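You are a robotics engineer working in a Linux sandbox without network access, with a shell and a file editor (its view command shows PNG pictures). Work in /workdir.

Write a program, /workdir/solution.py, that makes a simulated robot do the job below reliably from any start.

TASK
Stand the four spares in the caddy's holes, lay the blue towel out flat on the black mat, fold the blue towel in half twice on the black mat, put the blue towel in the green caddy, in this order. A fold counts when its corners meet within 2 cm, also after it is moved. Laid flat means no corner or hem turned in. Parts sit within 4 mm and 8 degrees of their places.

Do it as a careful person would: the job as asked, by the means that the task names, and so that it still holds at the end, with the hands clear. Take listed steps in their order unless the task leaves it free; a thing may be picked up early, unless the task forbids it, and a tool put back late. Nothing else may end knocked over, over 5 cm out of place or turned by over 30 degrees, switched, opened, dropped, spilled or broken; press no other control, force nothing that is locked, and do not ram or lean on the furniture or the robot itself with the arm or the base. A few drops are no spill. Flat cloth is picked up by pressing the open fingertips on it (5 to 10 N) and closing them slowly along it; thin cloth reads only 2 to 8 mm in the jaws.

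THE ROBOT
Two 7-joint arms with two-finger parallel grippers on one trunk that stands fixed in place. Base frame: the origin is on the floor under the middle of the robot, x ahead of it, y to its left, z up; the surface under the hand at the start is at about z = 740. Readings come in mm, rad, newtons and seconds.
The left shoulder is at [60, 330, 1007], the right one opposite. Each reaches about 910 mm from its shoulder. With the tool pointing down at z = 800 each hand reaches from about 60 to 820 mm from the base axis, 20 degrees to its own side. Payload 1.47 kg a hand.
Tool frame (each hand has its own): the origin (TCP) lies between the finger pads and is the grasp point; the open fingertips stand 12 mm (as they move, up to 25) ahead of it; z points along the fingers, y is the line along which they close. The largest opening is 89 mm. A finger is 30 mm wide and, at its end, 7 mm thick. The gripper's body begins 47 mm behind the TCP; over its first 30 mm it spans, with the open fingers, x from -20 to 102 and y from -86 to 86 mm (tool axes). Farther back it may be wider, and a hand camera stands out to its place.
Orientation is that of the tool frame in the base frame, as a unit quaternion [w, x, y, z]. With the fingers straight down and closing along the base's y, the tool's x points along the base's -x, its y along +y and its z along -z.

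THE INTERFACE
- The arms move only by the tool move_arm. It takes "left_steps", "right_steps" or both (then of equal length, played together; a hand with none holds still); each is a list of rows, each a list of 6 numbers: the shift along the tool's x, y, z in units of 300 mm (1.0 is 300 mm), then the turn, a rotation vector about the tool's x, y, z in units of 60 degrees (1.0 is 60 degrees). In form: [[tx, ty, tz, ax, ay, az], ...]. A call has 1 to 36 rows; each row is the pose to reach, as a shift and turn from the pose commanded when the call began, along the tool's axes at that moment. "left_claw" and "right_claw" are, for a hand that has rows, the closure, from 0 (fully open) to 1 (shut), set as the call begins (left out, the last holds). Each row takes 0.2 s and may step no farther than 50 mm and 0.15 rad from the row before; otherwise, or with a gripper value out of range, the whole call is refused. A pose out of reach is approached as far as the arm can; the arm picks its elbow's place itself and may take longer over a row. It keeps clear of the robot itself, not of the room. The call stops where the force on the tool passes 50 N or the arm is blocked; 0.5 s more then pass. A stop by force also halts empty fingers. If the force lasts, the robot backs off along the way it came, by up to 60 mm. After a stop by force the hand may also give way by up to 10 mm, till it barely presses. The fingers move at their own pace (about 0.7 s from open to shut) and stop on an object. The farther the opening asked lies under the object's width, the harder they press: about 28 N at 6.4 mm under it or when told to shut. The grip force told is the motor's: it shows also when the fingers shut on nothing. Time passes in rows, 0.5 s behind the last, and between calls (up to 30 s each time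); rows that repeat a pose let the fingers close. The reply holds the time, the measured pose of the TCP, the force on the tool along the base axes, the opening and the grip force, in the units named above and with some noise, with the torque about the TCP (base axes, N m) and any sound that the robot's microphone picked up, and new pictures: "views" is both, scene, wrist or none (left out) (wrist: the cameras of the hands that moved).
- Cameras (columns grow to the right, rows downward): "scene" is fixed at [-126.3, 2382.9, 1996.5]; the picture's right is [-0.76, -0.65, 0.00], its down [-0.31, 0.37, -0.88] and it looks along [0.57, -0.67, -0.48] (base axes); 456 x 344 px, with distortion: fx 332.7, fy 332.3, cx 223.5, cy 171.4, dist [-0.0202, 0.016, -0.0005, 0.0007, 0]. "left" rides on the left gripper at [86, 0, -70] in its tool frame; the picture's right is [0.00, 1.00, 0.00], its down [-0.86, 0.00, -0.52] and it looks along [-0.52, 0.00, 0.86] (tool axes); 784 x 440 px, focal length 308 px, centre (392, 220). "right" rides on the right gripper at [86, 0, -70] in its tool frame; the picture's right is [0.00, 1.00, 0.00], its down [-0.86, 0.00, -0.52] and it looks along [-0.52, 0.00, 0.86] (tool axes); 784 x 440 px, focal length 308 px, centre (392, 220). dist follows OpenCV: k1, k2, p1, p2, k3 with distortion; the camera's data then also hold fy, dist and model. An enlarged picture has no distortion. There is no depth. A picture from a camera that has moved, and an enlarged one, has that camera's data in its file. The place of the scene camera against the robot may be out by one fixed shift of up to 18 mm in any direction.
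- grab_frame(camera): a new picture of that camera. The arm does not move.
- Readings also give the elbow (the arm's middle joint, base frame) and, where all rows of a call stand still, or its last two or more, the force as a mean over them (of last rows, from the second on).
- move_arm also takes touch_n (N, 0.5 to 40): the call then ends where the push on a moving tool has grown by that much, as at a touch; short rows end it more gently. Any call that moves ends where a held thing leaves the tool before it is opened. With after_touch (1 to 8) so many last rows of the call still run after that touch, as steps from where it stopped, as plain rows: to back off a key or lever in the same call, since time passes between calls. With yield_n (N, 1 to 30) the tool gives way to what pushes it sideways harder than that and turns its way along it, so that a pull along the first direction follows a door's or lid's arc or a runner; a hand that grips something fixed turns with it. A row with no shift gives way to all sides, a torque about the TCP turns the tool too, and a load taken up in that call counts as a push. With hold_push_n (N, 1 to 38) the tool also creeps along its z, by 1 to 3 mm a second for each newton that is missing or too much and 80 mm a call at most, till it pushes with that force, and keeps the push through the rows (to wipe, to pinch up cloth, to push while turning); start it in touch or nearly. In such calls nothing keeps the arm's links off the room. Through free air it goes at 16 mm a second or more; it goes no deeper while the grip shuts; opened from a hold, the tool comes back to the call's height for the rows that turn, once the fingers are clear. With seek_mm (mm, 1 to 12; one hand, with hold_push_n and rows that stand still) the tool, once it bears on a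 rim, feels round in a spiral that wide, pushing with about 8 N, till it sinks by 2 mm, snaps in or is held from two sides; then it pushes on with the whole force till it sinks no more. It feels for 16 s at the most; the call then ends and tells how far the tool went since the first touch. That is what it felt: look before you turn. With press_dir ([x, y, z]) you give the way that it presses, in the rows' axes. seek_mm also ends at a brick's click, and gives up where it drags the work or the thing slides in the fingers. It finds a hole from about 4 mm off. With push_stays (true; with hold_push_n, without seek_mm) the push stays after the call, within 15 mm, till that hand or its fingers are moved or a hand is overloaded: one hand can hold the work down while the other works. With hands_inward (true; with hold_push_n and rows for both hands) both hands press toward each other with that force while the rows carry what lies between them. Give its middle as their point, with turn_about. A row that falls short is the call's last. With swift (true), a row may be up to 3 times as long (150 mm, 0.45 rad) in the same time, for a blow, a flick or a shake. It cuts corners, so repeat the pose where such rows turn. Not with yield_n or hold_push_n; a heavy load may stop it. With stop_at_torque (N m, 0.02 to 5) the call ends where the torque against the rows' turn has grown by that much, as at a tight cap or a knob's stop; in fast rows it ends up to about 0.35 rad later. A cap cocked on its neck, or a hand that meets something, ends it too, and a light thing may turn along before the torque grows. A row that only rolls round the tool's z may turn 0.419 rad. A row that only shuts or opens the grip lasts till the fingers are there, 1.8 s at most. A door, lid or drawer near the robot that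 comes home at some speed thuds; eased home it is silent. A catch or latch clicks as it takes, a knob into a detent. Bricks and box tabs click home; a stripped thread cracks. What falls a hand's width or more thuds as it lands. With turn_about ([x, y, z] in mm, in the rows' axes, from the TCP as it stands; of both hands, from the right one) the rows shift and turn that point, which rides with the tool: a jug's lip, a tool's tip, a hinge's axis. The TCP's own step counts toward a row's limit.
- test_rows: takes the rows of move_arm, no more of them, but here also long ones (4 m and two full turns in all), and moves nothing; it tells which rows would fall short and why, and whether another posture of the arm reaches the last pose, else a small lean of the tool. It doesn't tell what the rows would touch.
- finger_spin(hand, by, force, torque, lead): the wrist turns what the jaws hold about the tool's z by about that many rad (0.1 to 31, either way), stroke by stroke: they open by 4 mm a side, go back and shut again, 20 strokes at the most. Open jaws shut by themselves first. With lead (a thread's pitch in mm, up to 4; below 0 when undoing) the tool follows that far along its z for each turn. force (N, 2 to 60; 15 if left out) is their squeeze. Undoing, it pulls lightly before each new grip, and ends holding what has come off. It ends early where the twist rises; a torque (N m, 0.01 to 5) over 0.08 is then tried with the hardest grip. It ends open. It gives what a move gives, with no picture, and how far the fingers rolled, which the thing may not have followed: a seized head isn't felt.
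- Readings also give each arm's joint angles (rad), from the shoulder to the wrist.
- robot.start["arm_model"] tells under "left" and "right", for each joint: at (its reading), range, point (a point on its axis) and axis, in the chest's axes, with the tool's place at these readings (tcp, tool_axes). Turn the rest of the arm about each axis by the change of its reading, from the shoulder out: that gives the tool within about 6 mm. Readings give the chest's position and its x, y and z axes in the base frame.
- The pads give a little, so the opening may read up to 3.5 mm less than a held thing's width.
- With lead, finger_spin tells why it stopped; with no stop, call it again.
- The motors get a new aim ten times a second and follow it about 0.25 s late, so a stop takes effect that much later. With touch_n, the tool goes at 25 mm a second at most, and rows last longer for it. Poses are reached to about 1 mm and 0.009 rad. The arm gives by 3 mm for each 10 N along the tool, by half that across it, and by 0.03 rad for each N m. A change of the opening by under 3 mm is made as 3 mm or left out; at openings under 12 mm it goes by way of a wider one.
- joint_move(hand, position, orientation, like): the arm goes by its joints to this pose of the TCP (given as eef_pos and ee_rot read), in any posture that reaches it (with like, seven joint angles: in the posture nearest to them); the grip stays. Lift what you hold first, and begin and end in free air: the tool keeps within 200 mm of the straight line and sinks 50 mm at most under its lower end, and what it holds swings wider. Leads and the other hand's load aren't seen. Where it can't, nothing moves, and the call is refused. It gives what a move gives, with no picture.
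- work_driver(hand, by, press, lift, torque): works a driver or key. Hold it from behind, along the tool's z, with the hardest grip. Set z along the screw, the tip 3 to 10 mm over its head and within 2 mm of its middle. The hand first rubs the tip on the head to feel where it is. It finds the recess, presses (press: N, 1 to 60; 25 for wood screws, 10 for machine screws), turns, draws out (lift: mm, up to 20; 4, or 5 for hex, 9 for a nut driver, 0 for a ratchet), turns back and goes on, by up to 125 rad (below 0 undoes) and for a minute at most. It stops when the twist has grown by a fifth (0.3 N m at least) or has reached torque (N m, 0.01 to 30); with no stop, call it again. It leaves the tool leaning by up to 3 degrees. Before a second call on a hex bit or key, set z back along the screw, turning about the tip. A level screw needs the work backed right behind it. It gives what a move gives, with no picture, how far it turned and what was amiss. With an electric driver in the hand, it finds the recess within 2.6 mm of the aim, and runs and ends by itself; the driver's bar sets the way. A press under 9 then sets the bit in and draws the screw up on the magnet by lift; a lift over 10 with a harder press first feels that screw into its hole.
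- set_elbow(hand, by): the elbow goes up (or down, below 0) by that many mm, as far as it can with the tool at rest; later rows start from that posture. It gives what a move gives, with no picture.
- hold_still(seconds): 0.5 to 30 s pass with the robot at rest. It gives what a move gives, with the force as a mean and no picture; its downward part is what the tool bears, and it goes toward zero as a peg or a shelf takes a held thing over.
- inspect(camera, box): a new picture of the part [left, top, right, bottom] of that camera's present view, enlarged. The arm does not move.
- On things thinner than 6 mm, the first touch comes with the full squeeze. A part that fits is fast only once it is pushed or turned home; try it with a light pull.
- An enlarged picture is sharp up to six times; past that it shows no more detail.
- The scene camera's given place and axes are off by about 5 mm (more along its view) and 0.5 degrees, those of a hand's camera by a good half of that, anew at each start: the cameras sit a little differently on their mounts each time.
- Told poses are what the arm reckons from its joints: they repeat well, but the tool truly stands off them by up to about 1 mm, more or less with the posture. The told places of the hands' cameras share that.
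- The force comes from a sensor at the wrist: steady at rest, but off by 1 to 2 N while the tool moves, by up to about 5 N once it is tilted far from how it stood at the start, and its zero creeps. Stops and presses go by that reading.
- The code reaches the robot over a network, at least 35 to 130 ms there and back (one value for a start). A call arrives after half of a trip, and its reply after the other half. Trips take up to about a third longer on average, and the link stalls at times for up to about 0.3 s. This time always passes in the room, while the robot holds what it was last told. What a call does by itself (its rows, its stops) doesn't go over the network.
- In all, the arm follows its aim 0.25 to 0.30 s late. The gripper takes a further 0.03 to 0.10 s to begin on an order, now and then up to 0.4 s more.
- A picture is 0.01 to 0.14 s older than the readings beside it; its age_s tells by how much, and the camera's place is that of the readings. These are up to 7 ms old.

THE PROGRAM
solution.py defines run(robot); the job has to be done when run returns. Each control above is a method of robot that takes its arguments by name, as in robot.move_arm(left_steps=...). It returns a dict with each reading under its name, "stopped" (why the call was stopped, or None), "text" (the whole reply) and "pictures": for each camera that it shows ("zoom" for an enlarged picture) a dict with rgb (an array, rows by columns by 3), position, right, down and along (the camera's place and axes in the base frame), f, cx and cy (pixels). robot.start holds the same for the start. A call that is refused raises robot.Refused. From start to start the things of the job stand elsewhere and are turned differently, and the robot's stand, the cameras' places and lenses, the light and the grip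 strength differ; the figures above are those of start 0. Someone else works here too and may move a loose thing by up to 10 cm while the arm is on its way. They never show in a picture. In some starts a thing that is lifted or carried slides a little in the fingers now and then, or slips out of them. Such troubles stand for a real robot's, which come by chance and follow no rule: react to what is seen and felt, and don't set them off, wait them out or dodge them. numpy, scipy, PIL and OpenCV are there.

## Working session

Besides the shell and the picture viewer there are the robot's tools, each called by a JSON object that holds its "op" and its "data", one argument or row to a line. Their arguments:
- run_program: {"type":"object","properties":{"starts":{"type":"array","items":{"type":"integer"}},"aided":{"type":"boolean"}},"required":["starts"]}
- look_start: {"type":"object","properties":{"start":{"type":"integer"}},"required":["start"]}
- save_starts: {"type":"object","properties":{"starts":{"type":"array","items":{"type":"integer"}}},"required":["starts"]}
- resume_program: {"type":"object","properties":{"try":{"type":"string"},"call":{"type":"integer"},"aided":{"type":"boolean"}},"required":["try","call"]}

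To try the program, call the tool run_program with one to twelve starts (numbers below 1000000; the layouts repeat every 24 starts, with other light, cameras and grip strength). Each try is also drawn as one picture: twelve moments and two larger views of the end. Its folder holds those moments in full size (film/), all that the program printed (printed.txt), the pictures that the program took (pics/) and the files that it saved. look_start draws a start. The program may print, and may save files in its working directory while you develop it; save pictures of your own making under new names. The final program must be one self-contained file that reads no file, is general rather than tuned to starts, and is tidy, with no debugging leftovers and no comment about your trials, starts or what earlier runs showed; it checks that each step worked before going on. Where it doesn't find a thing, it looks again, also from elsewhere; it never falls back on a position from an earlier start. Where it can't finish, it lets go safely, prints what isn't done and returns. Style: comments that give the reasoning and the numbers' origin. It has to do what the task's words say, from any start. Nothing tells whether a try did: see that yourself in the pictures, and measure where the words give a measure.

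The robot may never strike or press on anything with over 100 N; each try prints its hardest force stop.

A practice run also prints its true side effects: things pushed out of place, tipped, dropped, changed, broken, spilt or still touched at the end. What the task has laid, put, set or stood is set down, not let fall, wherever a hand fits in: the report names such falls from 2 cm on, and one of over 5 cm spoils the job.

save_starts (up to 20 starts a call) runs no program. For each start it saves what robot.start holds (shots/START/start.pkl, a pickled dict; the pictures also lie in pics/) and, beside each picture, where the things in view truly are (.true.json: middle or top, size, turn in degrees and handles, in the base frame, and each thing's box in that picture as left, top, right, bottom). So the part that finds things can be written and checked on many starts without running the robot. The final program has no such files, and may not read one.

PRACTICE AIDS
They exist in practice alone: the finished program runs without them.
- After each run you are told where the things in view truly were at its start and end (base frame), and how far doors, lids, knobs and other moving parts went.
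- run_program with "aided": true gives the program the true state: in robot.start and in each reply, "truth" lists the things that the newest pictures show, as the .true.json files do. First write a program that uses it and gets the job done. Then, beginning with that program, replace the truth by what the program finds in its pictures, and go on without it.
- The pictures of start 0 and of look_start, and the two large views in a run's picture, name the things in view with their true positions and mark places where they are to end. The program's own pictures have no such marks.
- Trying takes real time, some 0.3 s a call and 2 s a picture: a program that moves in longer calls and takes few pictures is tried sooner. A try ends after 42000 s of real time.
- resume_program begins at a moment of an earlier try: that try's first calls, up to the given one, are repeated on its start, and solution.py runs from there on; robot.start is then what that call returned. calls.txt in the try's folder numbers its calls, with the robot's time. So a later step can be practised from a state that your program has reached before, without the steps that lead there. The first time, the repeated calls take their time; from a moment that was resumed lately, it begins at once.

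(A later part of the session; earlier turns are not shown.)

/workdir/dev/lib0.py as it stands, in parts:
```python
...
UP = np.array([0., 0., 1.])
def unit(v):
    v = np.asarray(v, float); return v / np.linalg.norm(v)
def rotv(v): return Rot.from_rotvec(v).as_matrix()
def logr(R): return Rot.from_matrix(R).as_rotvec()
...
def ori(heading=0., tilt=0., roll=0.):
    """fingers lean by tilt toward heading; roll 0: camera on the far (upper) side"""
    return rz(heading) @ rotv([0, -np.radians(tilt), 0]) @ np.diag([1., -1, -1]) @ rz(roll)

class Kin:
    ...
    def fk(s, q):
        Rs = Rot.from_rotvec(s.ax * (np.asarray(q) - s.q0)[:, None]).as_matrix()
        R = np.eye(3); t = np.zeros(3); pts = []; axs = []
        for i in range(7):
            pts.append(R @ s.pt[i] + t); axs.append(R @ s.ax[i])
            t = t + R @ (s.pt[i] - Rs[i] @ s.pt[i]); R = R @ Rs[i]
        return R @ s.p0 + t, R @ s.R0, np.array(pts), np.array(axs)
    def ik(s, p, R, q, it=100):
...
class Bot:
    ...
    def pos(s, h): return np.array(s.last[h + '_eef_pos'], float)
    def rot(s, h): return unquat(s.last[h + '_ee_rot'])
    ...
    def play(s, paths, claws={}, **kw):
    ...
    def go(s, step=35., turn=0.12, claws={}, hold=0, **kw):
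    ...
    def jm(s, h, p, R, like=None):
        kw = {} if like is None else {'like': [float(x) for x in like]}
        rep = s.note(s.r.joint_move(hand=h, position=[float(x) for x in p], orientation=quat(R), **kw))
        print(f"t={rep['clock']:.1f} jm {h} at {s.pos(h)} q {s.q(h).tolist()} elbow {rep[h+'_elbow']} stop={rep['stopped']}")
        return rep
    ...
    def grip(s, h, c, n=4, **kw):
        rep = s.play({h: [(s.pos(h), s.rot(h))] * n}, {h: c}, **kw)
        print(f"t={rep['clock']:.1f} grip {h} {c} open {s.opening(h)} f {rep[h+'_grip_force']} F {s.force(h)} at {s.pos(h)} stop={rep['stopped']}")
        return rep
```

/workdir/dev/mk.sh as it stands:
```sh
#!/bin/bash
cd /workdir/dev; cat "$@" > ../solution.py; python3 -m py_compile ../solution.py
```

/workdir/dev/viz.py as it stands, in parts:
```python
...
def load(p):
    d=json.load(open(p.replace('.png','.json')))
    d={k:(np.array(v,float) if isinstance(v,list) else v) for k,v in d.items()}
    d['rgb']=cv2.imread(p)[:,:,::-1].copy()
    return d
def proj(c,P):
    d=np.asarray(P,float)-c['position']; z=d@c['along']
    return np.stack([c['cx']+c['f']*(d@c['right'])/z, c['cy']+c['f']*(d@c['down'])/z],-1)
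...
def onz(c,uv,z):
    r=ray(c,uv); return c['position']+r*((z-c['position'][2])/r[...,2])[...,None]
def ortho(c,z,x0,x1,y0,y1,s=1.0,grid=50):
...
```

View /tmp/a.png

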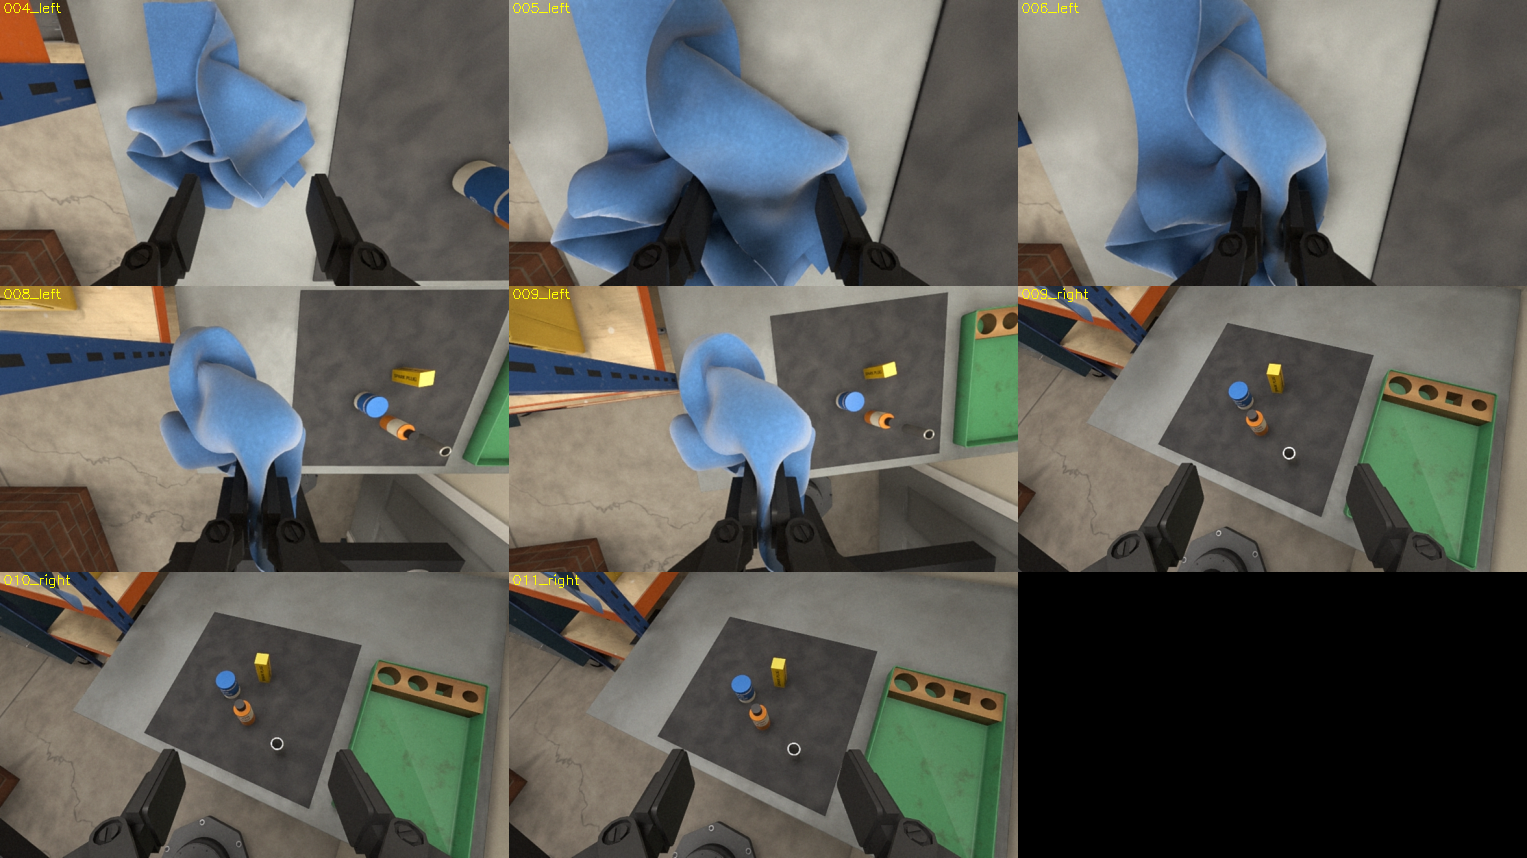

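```bash
cd /workdir/dev; cat > k2.py <<'E'
from lib0 import *
import pickle
from viz import *
st=pickle.load(open(f'../shots/0/start.pkl','rb'))
K={h:Kin(st['arm_model'][h],np.array(st['chest position'])) for h in ('left','right')}
for q in [[0.77, -0.52, -0.56, 2.68, 0.19, 0.08, -0.37],[0.84, -0.5, -0.57, 2.7, 0.22, -0.01, -0.37],[1.64, 0.87, -1.56, 2.58, 0.26, -0.35, 0.77],[1.48, 0.6, -1.25, 2.56, -0.1, -0.61, 0.71]]:
    P,R,pts,ax=K['right'].fk(q); print(P,pts[[2,3,4,6]].round().tolist())
for s in range(24):
    st=pickle.load(open(f'../shots/{s}/start.pkl','rb'));print(s,st['right_elbow'],end=' ')
c=load('../runs/004_start0/pics/009_right.png')
print(onz(c,[[1131-784,1431-1320],[1300-784,1620-1320]],740))
c=load('../runs/004_start0/pics/007_right.png')
print(onz(c,[[567,10],[567,250]],740))
c=load('../runs/004_start0/pics/004_left.png')
print(onz(c,[[232,140],[232,250]],740))
ims=[cv2.resize(cv2.imread(f'../shots/{s}/pics/000_scene.png'),None,fx=1,fy=1) for s in range(24)]
cv2.imwrite('/tmp/a.png',np.vstack([np.hstack(ims[i*4:i*4+4]) for i in range(4)]))
E
python3 k2.py
```

```text
[ 518.3 -220.6 1031.3] [[-44.0, -431.0, 1261.0], [3.0, -425.0, 1283.0], [299.0, -302.0, 1141.0], [419.0, -278.0, 1128.0]]
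[ 517.4 -199.6 1029.5] [[-34.0, -435.0, 1264.0], [13.0, -425.0, 1285.0], [295.0, -285.0, 1130.0], [416.0, -260.0, 1121.0]]
[ 600.9 -352.7 1001.4] [[45.0, -107.0, 1196.0], [97.0, -103.0, 1196.0], [357.0, -274.0, 1033.0], [479.0, -283.0, 1052.0]]
[ 600.8 -200.6  919.3] [[75.0, -165.0, 1249.0], [126.0, -156.0, 1240.0], [358.0, -250.0, 994.0], [471.0, -200.0, 995.0]]
0 [106.0, -196.0, 1269.0] 1 [17.0, -421.1, 1287.1] 2 [87.1, -382.0, 1299.0] 3 [49.0, -385.0, 1299.0] 4 [3.2, -424.0, 1283.1] 5 [131.9, -224.0, 1275.8] 6 [55.9, -415.9, 1292.0] 7 [12.1, -424.0, 1285.0] 8 [13.0, -425.1, 1284.9] 9 [31.1, -173.1, 1258.1] 10 [28.1, -421.0, 1289.1] 11 [34.1, -414.1, 1290.9] 12 [36.0, -171.0, 1257.8] 13 [99.8, -389.2, 1296.0] 14 [8.9, -419.9, 1286.2] 15 [35.0, -171.1, 1257.0] 16 [-8.1, -420.9, 1282.2] 17 [46.9, -406.8, 1294.0] 18 [88.9, -211.0, 1277.9] 19 [-3.0, -416.0, 1285.1] 20 [32.1, -167.7, 1254.9] 21 [-6.9, -423.1, 1282.0] 22 [44.1, -423.9, 1289.1] 23 [80.1, -392.9, 1297.0] [[1128.9 -545.4  740. ]
 [ 633.4 -550.3  740. ]]
[[ 897.5 -538.4  740. ]
 [ 692.2 -538.8  740. ]]
[[745.9 337.4 740. ]
 [650.7 337.7 740. ]]
```

View /tmp/a.png

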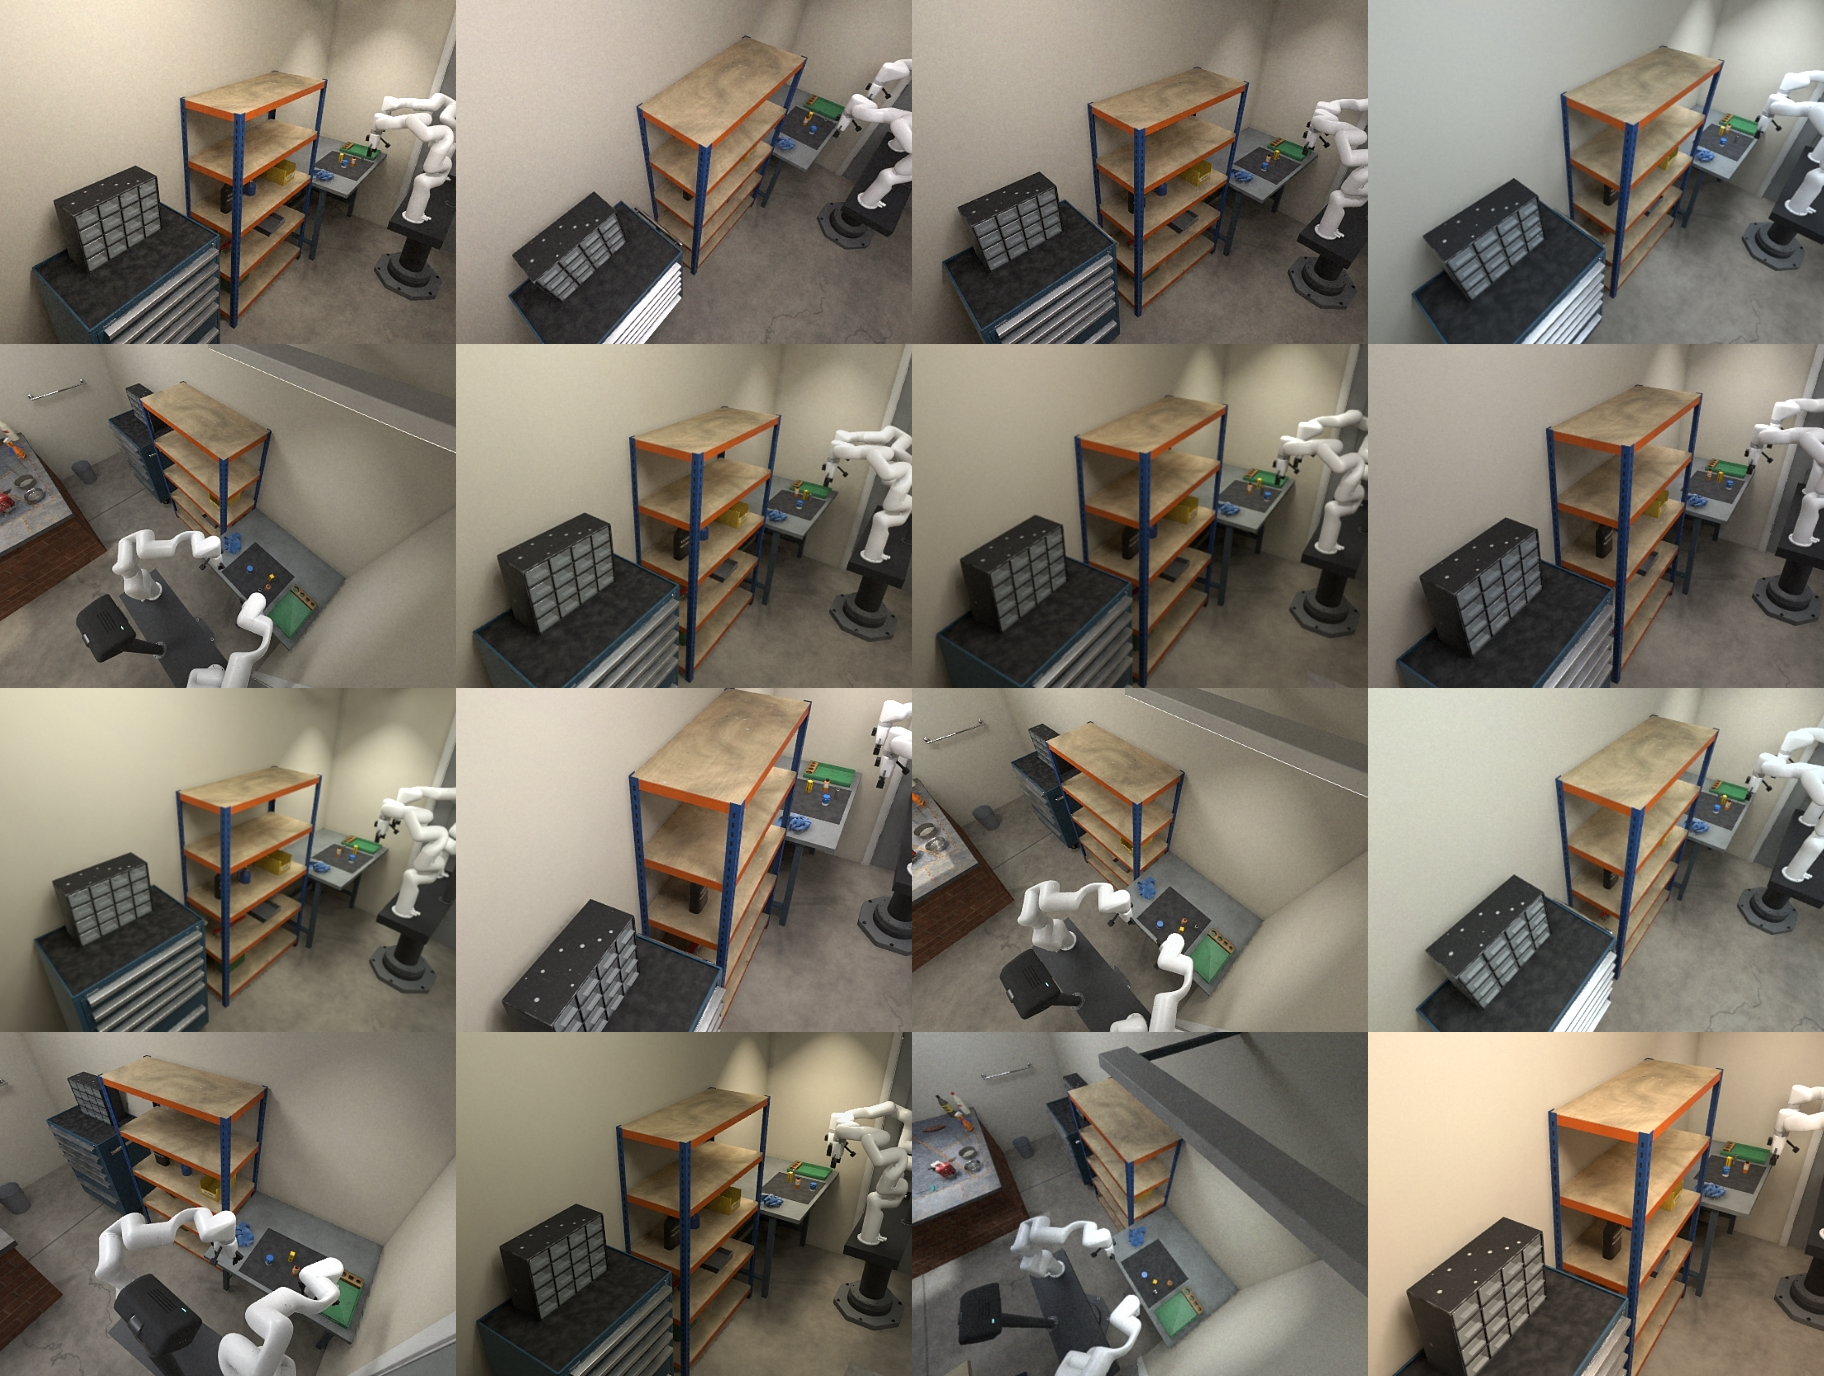

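```bash
cd /workdir/dev; cat > k3.py <<'E'
from lib0 import *
import pickle
np.set_printoptions(precision=2)
st=pickle.load(open(f'../shots/0/start.pkl','rb'))
K={h:Kin(st['arm_model'][h],np.array(st['chest position'])) for h in ('left','right')}
def follow(k,q,p1,R1,n=30):
    p0,R0=k.fk(q)[:2]; w=logr(R0.T@R1)
    for i in range(1,n+1):
        q,e=k.ik(p0+(np.array(p1)-p0)*i/n,R0@rotv(w*i/n),q)
    return q,e
seq=[('right',[0.201,-0.403,0.002,2.405,-0.18,0.616,0.321],[0.2,-0.02,0.16,2.1,-0.34,0.57,0.61],[-0.2, 0.32, 0.11, 2.07, 0.09, 0.22, -0.19],[1.64, 0.87, -1.56, 2.58, 0.26, -0.35, 0.77],[1.48, 0.6, -1.25, 2.56, -0.1, -0.61, 0.71]),
('left',[0.328, -0.29, 0.103, 2.292, -0.305, 0.661, 0.63],[0.22, 0.24, -0.01, 2.16, -0.47, 0.24, 0.64],[0.7, -0.09, -0.1, 2.4, -1.6, 1.02, 2.24],[0.92, -0.48, -0.51, 2.38, -0.65, 0.76, 0.79]),
('left',[0.305, -0.29, 0.126, 2.29, -0.305, 0.665, 0.628],[0.18, 0.66, 0.06, 1.5, -0.09, 0.82, 0.28],[0.19, 0.82, 0.04, 1.48, -0.11, 0.67, 0.3],[0.19, 0.57, 0.06, 0.94, -0.07, 1.47, 0.24],[0.21, 0.28, 0.1, 1.35, -0.06, 1.18, 0.19]),
('right',[0.201, -0.401, 0.003, 2.405, -0.187, 0.616, 0.332],[0.77, -0.52, -0.56, 2.68, 0.19, 0.08, -0.37])]
for h,*qs in seq:
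    for a,b in zip(qs,qs[1:]):
        p,R=K[h].fk(b)[:2]; q,e=follow(K[h],np.array(a),p,R)
        print(h,'true',np.array(b),K[h].fk(b)[2][3].round(),'\n   minnorm',q,K[h].fk(q)[2][3].round(),round(e,1))
E
python3 k3.py
```

```text
right true [ 0.2  -0.02  0.16  2.1  -0.34  0.57  0.61] [ 103. -313. 1301.] 
   minnorm [ 0.21 -0.02  0.15  2.1  -0.34  0.57  0.61] [ 103. -313. 1301.] 0.0
right true [-0.2   0.32  0.11  2.07  0.09  0.22 -0.19] [ 200. -353. 1269.] 
   minnorm [-0.2   0.32  0.11  2.07  0.09  0.22 -0.19] [ 200. -353. 1269.] 0.1
right true [ 1.64  0.87 -1.56  2.58  0.26 -0.35  0.77] [  97. -103. 1196.] 
   minnorm [ 1.64  0.87 -1.56  2.58  0.25 -0.35  0.78] [  97. -103. 1195.] 0.0
right true [ 1.48  0.6  -1.25  2.56 -0.1  -0.61  0.71] [ 126. -156. 1240.] 
   minnorm [ 1.48  0.59 -1.24  2.56 -0.09 -0.61  0.7 ] [ 126. -157. 1240.] 0.1
left true [ 0.22  0.24 -0.01  2.16 -0.47  0.24  0.64] [ 178.  304. 1279.] 
   minnorm [ 0.22  0.24 -0.01  2.16 -0.47  0.24  0.64] [ 178.  304. 1279.] 0.1
left true [ 0.7  -0.09 -0.1   2.4  -1.6   1.02  2.24] [  83.  317. 1304.] 
   minnorm [ 0.7  -0.09 -0.1   2.4  -1.6   1.02  2.24] [  83.  317. 1304.] 0.2
left true [ 0.92 -0.48 -0.51  2.38 -0.65  0.76  0.79] [  23.  421. 1288.] 
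   minnorm [ 0.91 -0.48 -0.51  2.38 -0.65  0.76  0.79] [  23.  420. 1288.] 0.0
left true [ 0.18  0.66  0.06  1.5  -0.09  0.82  0.28] [ 277.  287. 1206.] 
   minnorm [ 0.18  0.66  0.06  1.5  -0.09  0.82  0.28] [ 277.  288. 1206.] 0.0
left true [ 0.19  0.82  0.04  1.48 -0.11  0.67  0.3 ] [ 305.  281. 1169.] 
   minnorm [ 0.19  0.82  0.04  1.48 -0.11  0.67  0.3 ] [ 305.  281. 1169.] 0.0
left true [ 0.19  0.57  0.06  0.94 -0.07  1.47  0.24] [ 258.  289. 1225.] 
   minnorm [ 0.19  0.57  0.06  0.94 -0.07  1.47  0.24] [ 258.  289. 1225.] 0.0
left true [ 0.21  0.28  0.1   1.35 -0.06  1.18  0.19] [ 187.  297. 1274.] 
   minnorm [ 0.21  0.28  0.1   1.35 -0.06  1.18  0.19] [ 187.  298. 1274.] 0.0
right true [ 0.77 -0.52 -0.56  2.68  0.19  0.08 -0.37] [   3. -425. 1283.] 
   minnorm [ 0.78 -0.52 -0.57  2.68  0.16  0.08 -0.35] [   3. -426. 1283.] 0.0
```

```bash
cd /workdir/dev; python3 - <<'E'
from viz import *
ims=[]
for p in ['../runs/004_start0/pics/004_left.png','../runs/004_start0/pics/007_right.png','../runs/004_start0/pics/009_right.png']:
    im=cv2.imread(p)[255:440,130:660].astype(np.float32)
    im=(255*(im/255)**0.6).astype(np.uint8)
    ims.append(cv2.resize(im,None,fx=3,fy=3,interpolation=cv2.INTER_CUBIC))
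cv2.imwrite('/tmp/a.png',np.vstack(ims))
E
```

```text
(no output)
```

View /tmp/a.png

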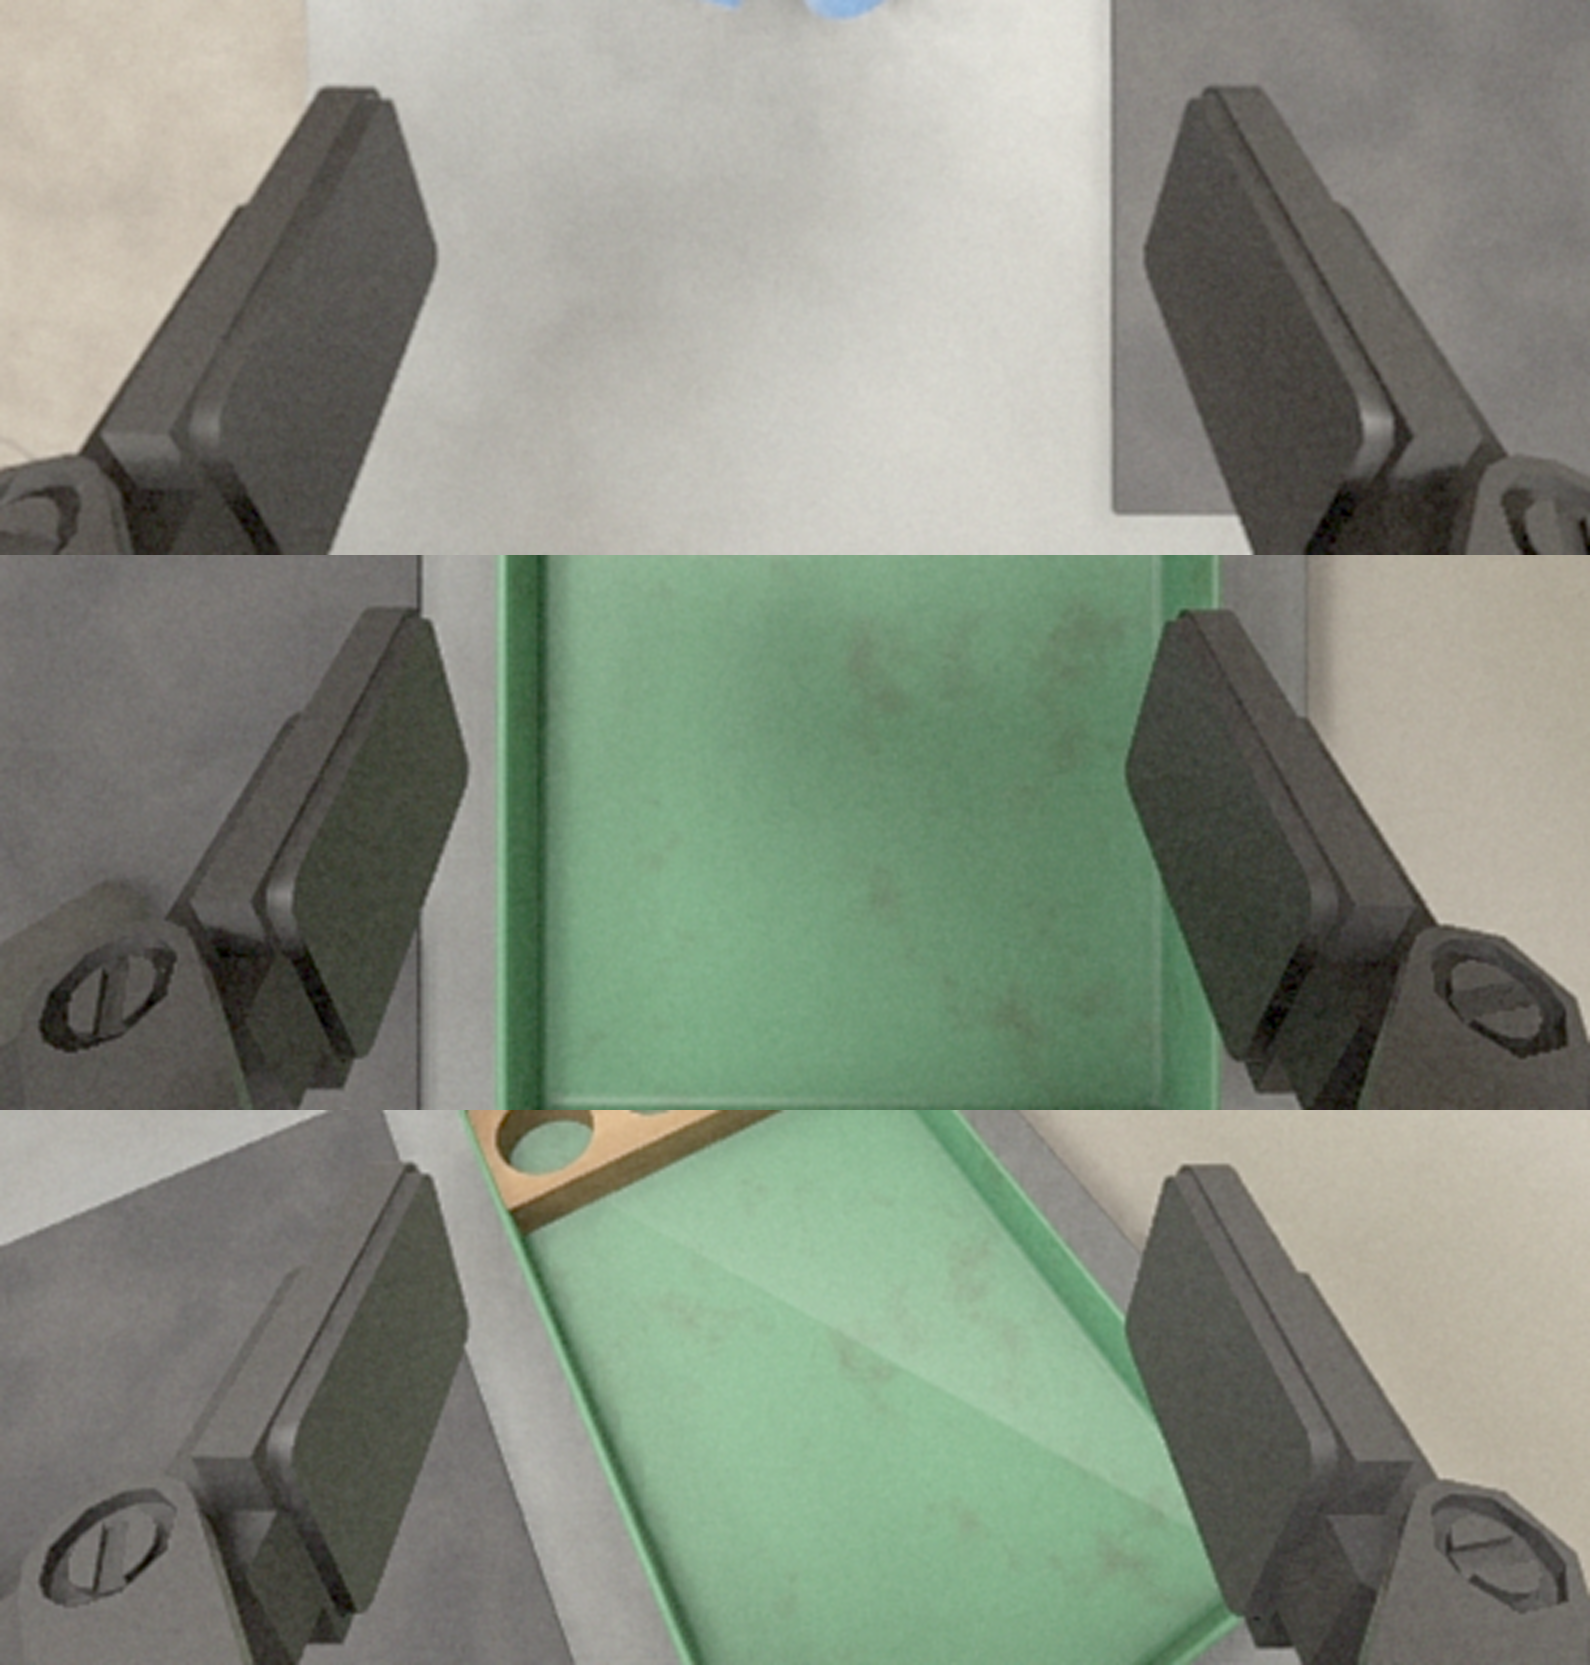

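```bash
cd /workdir/dev; cat > k4.py <<'E'
from viz import *
from lib0 import *
from scipy.optimize import least_squares
from scipy.ndimage import map_coordinates
def edge_pts(c,a,b,z,w=8,n=30):
    # strongest edge across the projected segment
    g=cv2.GaussianBlur(c['rgb'].astype(np.float32).mean(2),(0,0),0.8)
    P=np.linspace(np.r_[a,z],np.r_[b,z],n+2)[1:-1]; uv=proj(c,P); d=unit(uv[-1]-uv[0]); nr=np.array([-d[1],d[0]])
    out=[]
    t=np.arange(-w,w+.01,.25)
    for p in uv:
        if not(w+2<p[0]<782-w and w+2<p[1]<438-w): continue
        s=map_coordinates(g,(p[None]+t[:,None]*nr).T[::-1],order=3); gr=np.abs(np.gradient(s)); i=gr.argmax()
        if gr[i]>1.5: out.append(p+t[i]*nr+0.5)
    return np.array(out).reshape(-1,2)
d='../runs/004_start0/pics/'
cs=[load(d+n+'.png') for n in ['004_right','007_right','009_right','011_right']]+[load('../shots/0/pics/000_right.png')]
C=[(505,-280),(875,-280),(875,110),(505,110)]
obs=[(c,k,edge_pts(c,C[k],C[(k+1)%4],743)) for c in cs for k in range(4)]
def corr(c,x):
    B=np.array([c['right'],c['down'],c['along']]).T; B2=B@rotv(np.radians(x[3:]))
    return dict(c,position=c['position']+B@x[:3],right=B2[:,0],down=B2[:,1],along=B2[:,2])
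def res(x):
    r=[]
    for c,k,e in obs:
        if len(e)==0: continue
        P=onz(corr(c,x),e,743); ax=1 if k%2==0 else 0
        r.append(P[:,ax]-C[k][ax])
    return np.concatenate(r)
s=least_squares(res,np.zeros(6),loss='cauchy',f_scale=0.5); print(s.x.round(2).tolist(),np.median(np.abs(s.fun)))
for c in cs[:4]:
    c=corr(c,s.x); rgb=c['rgb'].astype(int)
    for z in (772,):
        im=ortho(c,z,760,830,-505,-305,6,10)
    cv2.imwrite('/tmp/h%d.png'%len(glob.glob('/tmp/h?.png')),im)
cv2.imwrite('/tmp/a.png',np.vstack([cv2.imread(f'/tmp/h{i}.png') for i in range(4)]))
E
rm -f /tmp/h?.png; python3 k4.py
```

```text
[-2.12, 0.68, -7.01, 0.16, -0.21, -0.07] 0.35175294730342443
```

View /tmp/a.png

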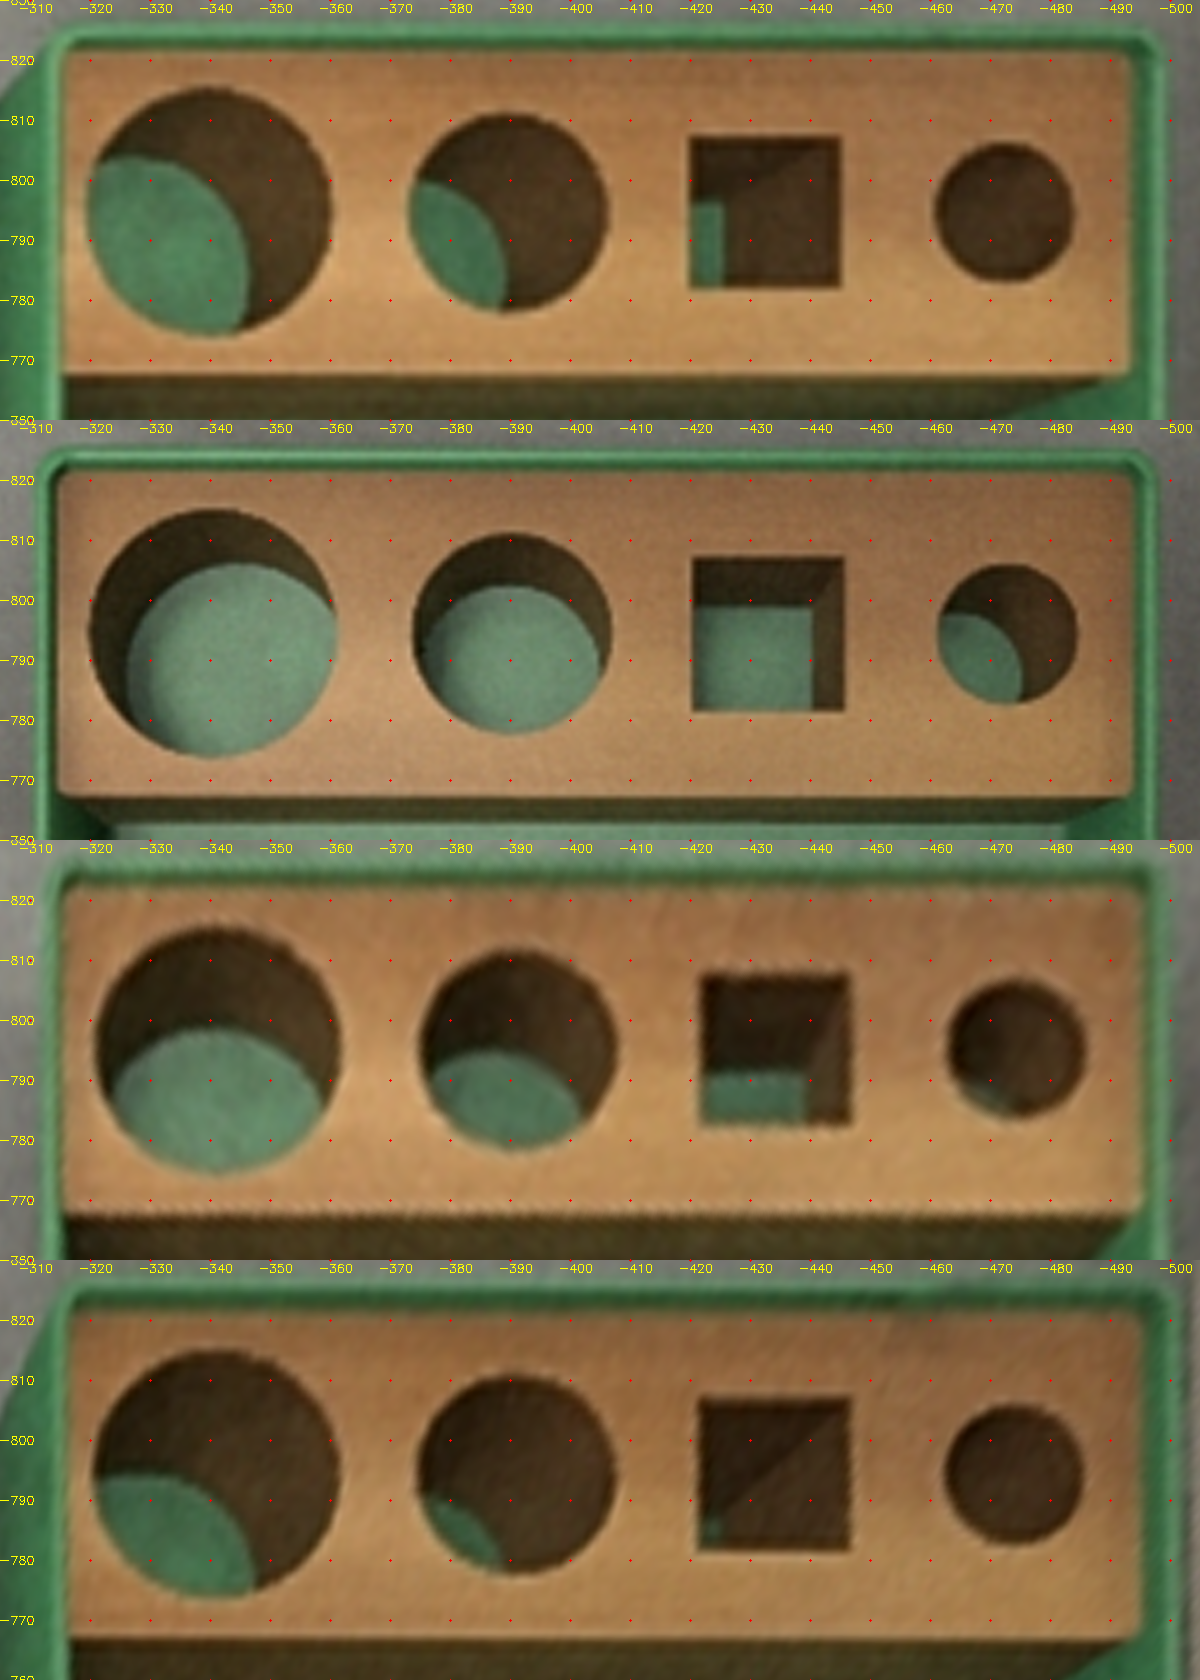

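```bash
cd /workdir/dev; cat > e3.py <<'E'
def claw(o): return float(np.clip(1-o/88.8,0,1))
def spares(b):
    HOLE={'grease pot':(794.5,-341),'oil phial':(794.5,-391),'plug carton':(794.5,-433.5),'tube spanner':(794.5,-473.5)}
    for name,w,zc,hp,hh in [('tube spanner',22,803,0,-20),('grease pot',40,791,30,0),('plug carton',24,808,10,0),('oil phial',32,803,10,0)]:
        t=b.truth[name]; c=np.array([*t['centre'][:2],zc],float)
        if name=='plug carton': hp=t['yaw']+90
        R=ori(hp,25); p=c-14*R[:,2]
        b.go(right=(p+[0,0,70],R),claws={'right':claw(w+20)})
        b.go(right=(p,R),step=20,hold=1)
        b.grip('right',claw(w-3),n=2)
        off=b.rot('right').T@(c-b.pos('right')); off[1]=0
        R2=ori(hh,25); c2=np.array([*HOLE[name],zc+29+6.]); p2=c2-R2@off
        b.go(right=[(p+[0,0,95],R),(p2+[-35,20,50],R2)],views='wrist')
        b.go(right=[(p2+[0,0,20],R2),(p2,R2)],views='wrist')
        b.go(right=(p2,R2),hold=1)
        r=b.go(right=(p2-[0,0,33],R2),step=4,touch_n=3)
        if r['stopped'] and b.pos('right')[2]>p2[2]-25:
            r=b.play({'right':[(b.pos('right'),b.rot('right'))]*4},hold_push_n=6,seek_mm=4,press_dir=list(map(float,b.rot('right').T@-UP)),views='wrist')
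            print(r['text'][:400],b.pos('right')-p2,r['clock'])
        b.grip('right',claw(w+6),n=2)
        b.go(right=(p2+[0,0,40],R2),views='wrist')
        b.go(right=(p2+[-60,60,70],R2))
def run(robot):
    b=Bot(robot)
    t0=time.time()
    b.jm('right',(520,-250,1050),ori(0,31),[0.0,-0.2,0.2,2.2,-0.2,0.5,0.4])
    b.jm('left',(520,200,1050),ori(0,31),[0.3,-0.2,0,2.2,-0.3,0.5,0.6])
    spares(b)
    b.go(right=((600,-200,1000),ori(0,31)),claws={'right':0},views='wrist')
    print('real',time.time()-t0)
E
./mk.sh lib0.py e3.py
```

```text
(no output)
```

{"op": "run_program", "data": {
  "starts": [0],
  "aided": true
}}

```text
start 0: the program ran to its end; ended at 80 s after 43 calls; force stops 0; side effects: none; picture: runs/006_start0/film.png
truly, at the start (base frame, mm): grease pot middle [671.0, -43.0, 770.0], turned -97.0 degrees; oil phial middle [623.0, -106.0, 785.0], turned -69.0 degrees; plug carton middle [727.0, -104.0, 780.0], turned -80.0 degrees; tube spanner middle [583.0, -192.0, 778.0], turned -89.0 degrees; blue towel middle [727.0, 218.0, 759.0], its own corners [[699.0, 221.0, 741.0], [672.0, 152.0, 765.0], [665.0, 182.0, 772.0], [830.0, 277.0, 741.0]], 23% lying open; black mat top [690.0, -85.0, 743.0], turned -90.0 degrees; green caddy top [648.0, -405.0, 744.0], turned -90.0 degrees; green caddy middle [675.0, -405.0, 757.0], turned -90.0 degrees
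truly, at the end (base frame, mm): grease pot middle [674.0, 10.0, 770.0], turned -87.0 degrees; oil phial middle [795.0, -392.0, 786.0], turned -79.0 degrees; plug carton middle [795.0, -434.0, 781.0], turned -90.0 degrees; tube spanner middle [795.0, -473.0, 779.0], turned -108.0 degrees; blue towel middle [727.0, 218.0, 759.0], its own corners [[699.0, 221.0, 741.0], [672.0, 152.0, 765.0], [665.0, 182.0, 772.0], [830.0, 277.0, 741.0]], 23% lying open; black mat top [690.0, -85.0, 743.0], turned -90.0 degrees; green caddy top [648.0, -405.0, 744.0], turned -90.0 degrees; green caddy middle [675.0, -405.0, 757.0], turned -90.0 degrees
, 0.53, -0.09] stop=None
t=52.5 right at [ 789.4 -433.5  855.6] err [0.4 0.  0.2] 0.1deg open 24.1 F [ 0.6 -0.2 -0.4] q [-0.32, 0.78, 0.22, 1.42, -0.14, 0.53, -0.09] stop=None
t=53.5 right at [ 789.5 -433.4  855.2] err [ 0.5  0.1 -0.2] 0.1deg open 24.1 F [ 0.8 -0.3 -0.7] q [-0.32, 0.78, 0.22, 1.42, -0.14, 0.53, -0.09] stop=None
t=55.8 right at [ 789.4 -433.3  822. ] err [ 0.4  0.2 -0.4] 0.1deg open 24.1 F [ 0.8 -0.3 -0.7] q [-0.31, 0.83, 0.21, 1.43, -0.15, 0.47, -0.08] stop=None
t=57.0 grip right 0.6621621621621622 open 30.4 f 0.0 F [ 0.7  0.  -0.1] at [ 788.6 -433.7  822.2] stop=None
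t=58.2 right at [ 787.9 -433.2  894.8] err [-1.1  0.3 -0.6] 0.1deg open 30.4 F [ 0.7 -0.5 -0.3] q [-0.32, 0.72, 0.23, 1.41, -0.13, 0.6, -0.1] stop=None
t=59.5 right at [ 729.8 -372.4  926.5] err [0.8 1.1 1.1] 0.6deg open 30.4 F [ 0.7 -0.3 -0.2] q [-0.27, 0.45, 0.23, 1.74, -0.13, 0.52, 0.02] stop=None
t=62.6 right at [ 617.5 -108.8  885.7] err [ 0.3 -1.8  0. ] 0.4deg open 52.4 F [ 0.7 -0.4  0. ] q [0.18, 0.3, 0.21, 2.06, -0.39, 0.38, 0.52] stop=None
t=65.0 right at [ 617.  -105.6  816.1] err [-0.2  1.4  0.4] 0.3deg open 52.4 F [ 0.6 -0.4 -0.1] q [0.27, 0.45, 0.09, 2.08, -0.52, 0.21, 0.66] stop=None
t=66.2 grip right 0.6734234234234234 open 31.6 f 17.8 F [ 0.6 -0.3 -0.1] at [ 617.1 -105.7  816.1] stop=None
t=69.3 right at [ 753.2 -371.5  901.2] err [-0.6 -0.5  0.1] 0.2deg open 31.6 F [ 0.7 -0.5 -0.4] q [-0.26, 0.56, 0.23, 1.64, -0.17, 0.52, 0.04] stop=None
t=70.7 right at [ 788.8 -390.5  851.3] err [0.  0.5 0.2] 0.6deg open 31.6 F [ 0.7 -0.3 -0.7] q [-0.26, 0.76, 0.21, 1.47, -0.18, 0.49, -0.0] stop=None
t=71.7 right at [ 789.  -390.9  851.1] err [ 0.2  0.1 -0. ] 0.1deg open 31.6 F [ 0.7 -0.2 -0.6] q [-0.25, 0.76, 0.2, 1.46, -0.18, 0.5, 0.01] stop=None
t=74.1 right at [ 788.9 -390.6  818. ] err [ 0.1  0.4 -0.1] 0.2deg open 31.6 F [ 1.5  0.5 -0.6] q [-0.24, 0.82, 0.19, 1.47, -0.19, 0.44, 0.01] stop=None
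t=75.3 grip right 0.572072072072072 open 37.6 f 0.1 F [ 0.7 -0.3 -0.1] at [ 789.  -391.1  818. ] stop=None
t=76.4 right at [ 788.2 -390.8  890.5] err [-0.6  0.2 -0.6] 0.2deg open 37.6 F [ 0.6 -0.3 -0.4] q [-0.26, 0.7, 0.22, 1.44, -0.16, 0.59, -0.01] stop=None
t=77.8 right at [ 729.3 -330.8  921.7] err [0.5 0.2 0.6] 0.1deg open 37.6 F [ 0.8 -0.1 -0.1] q [-0.19, 0.45, 0.22, 1.75, -0.17, 0.52, 0.11] stop=None
t=79.5 right at [ 599.3 -200.5  999.6] err [-0.7 -0.5 -0.4] 0.4deg open 88.8 F [ 0.7 -0.7 -0.4] q [-0.01, -0.05, 0.27, 2.21, -0.28, 0.47, 0.48] stop=None
real 70.25104236602783
```

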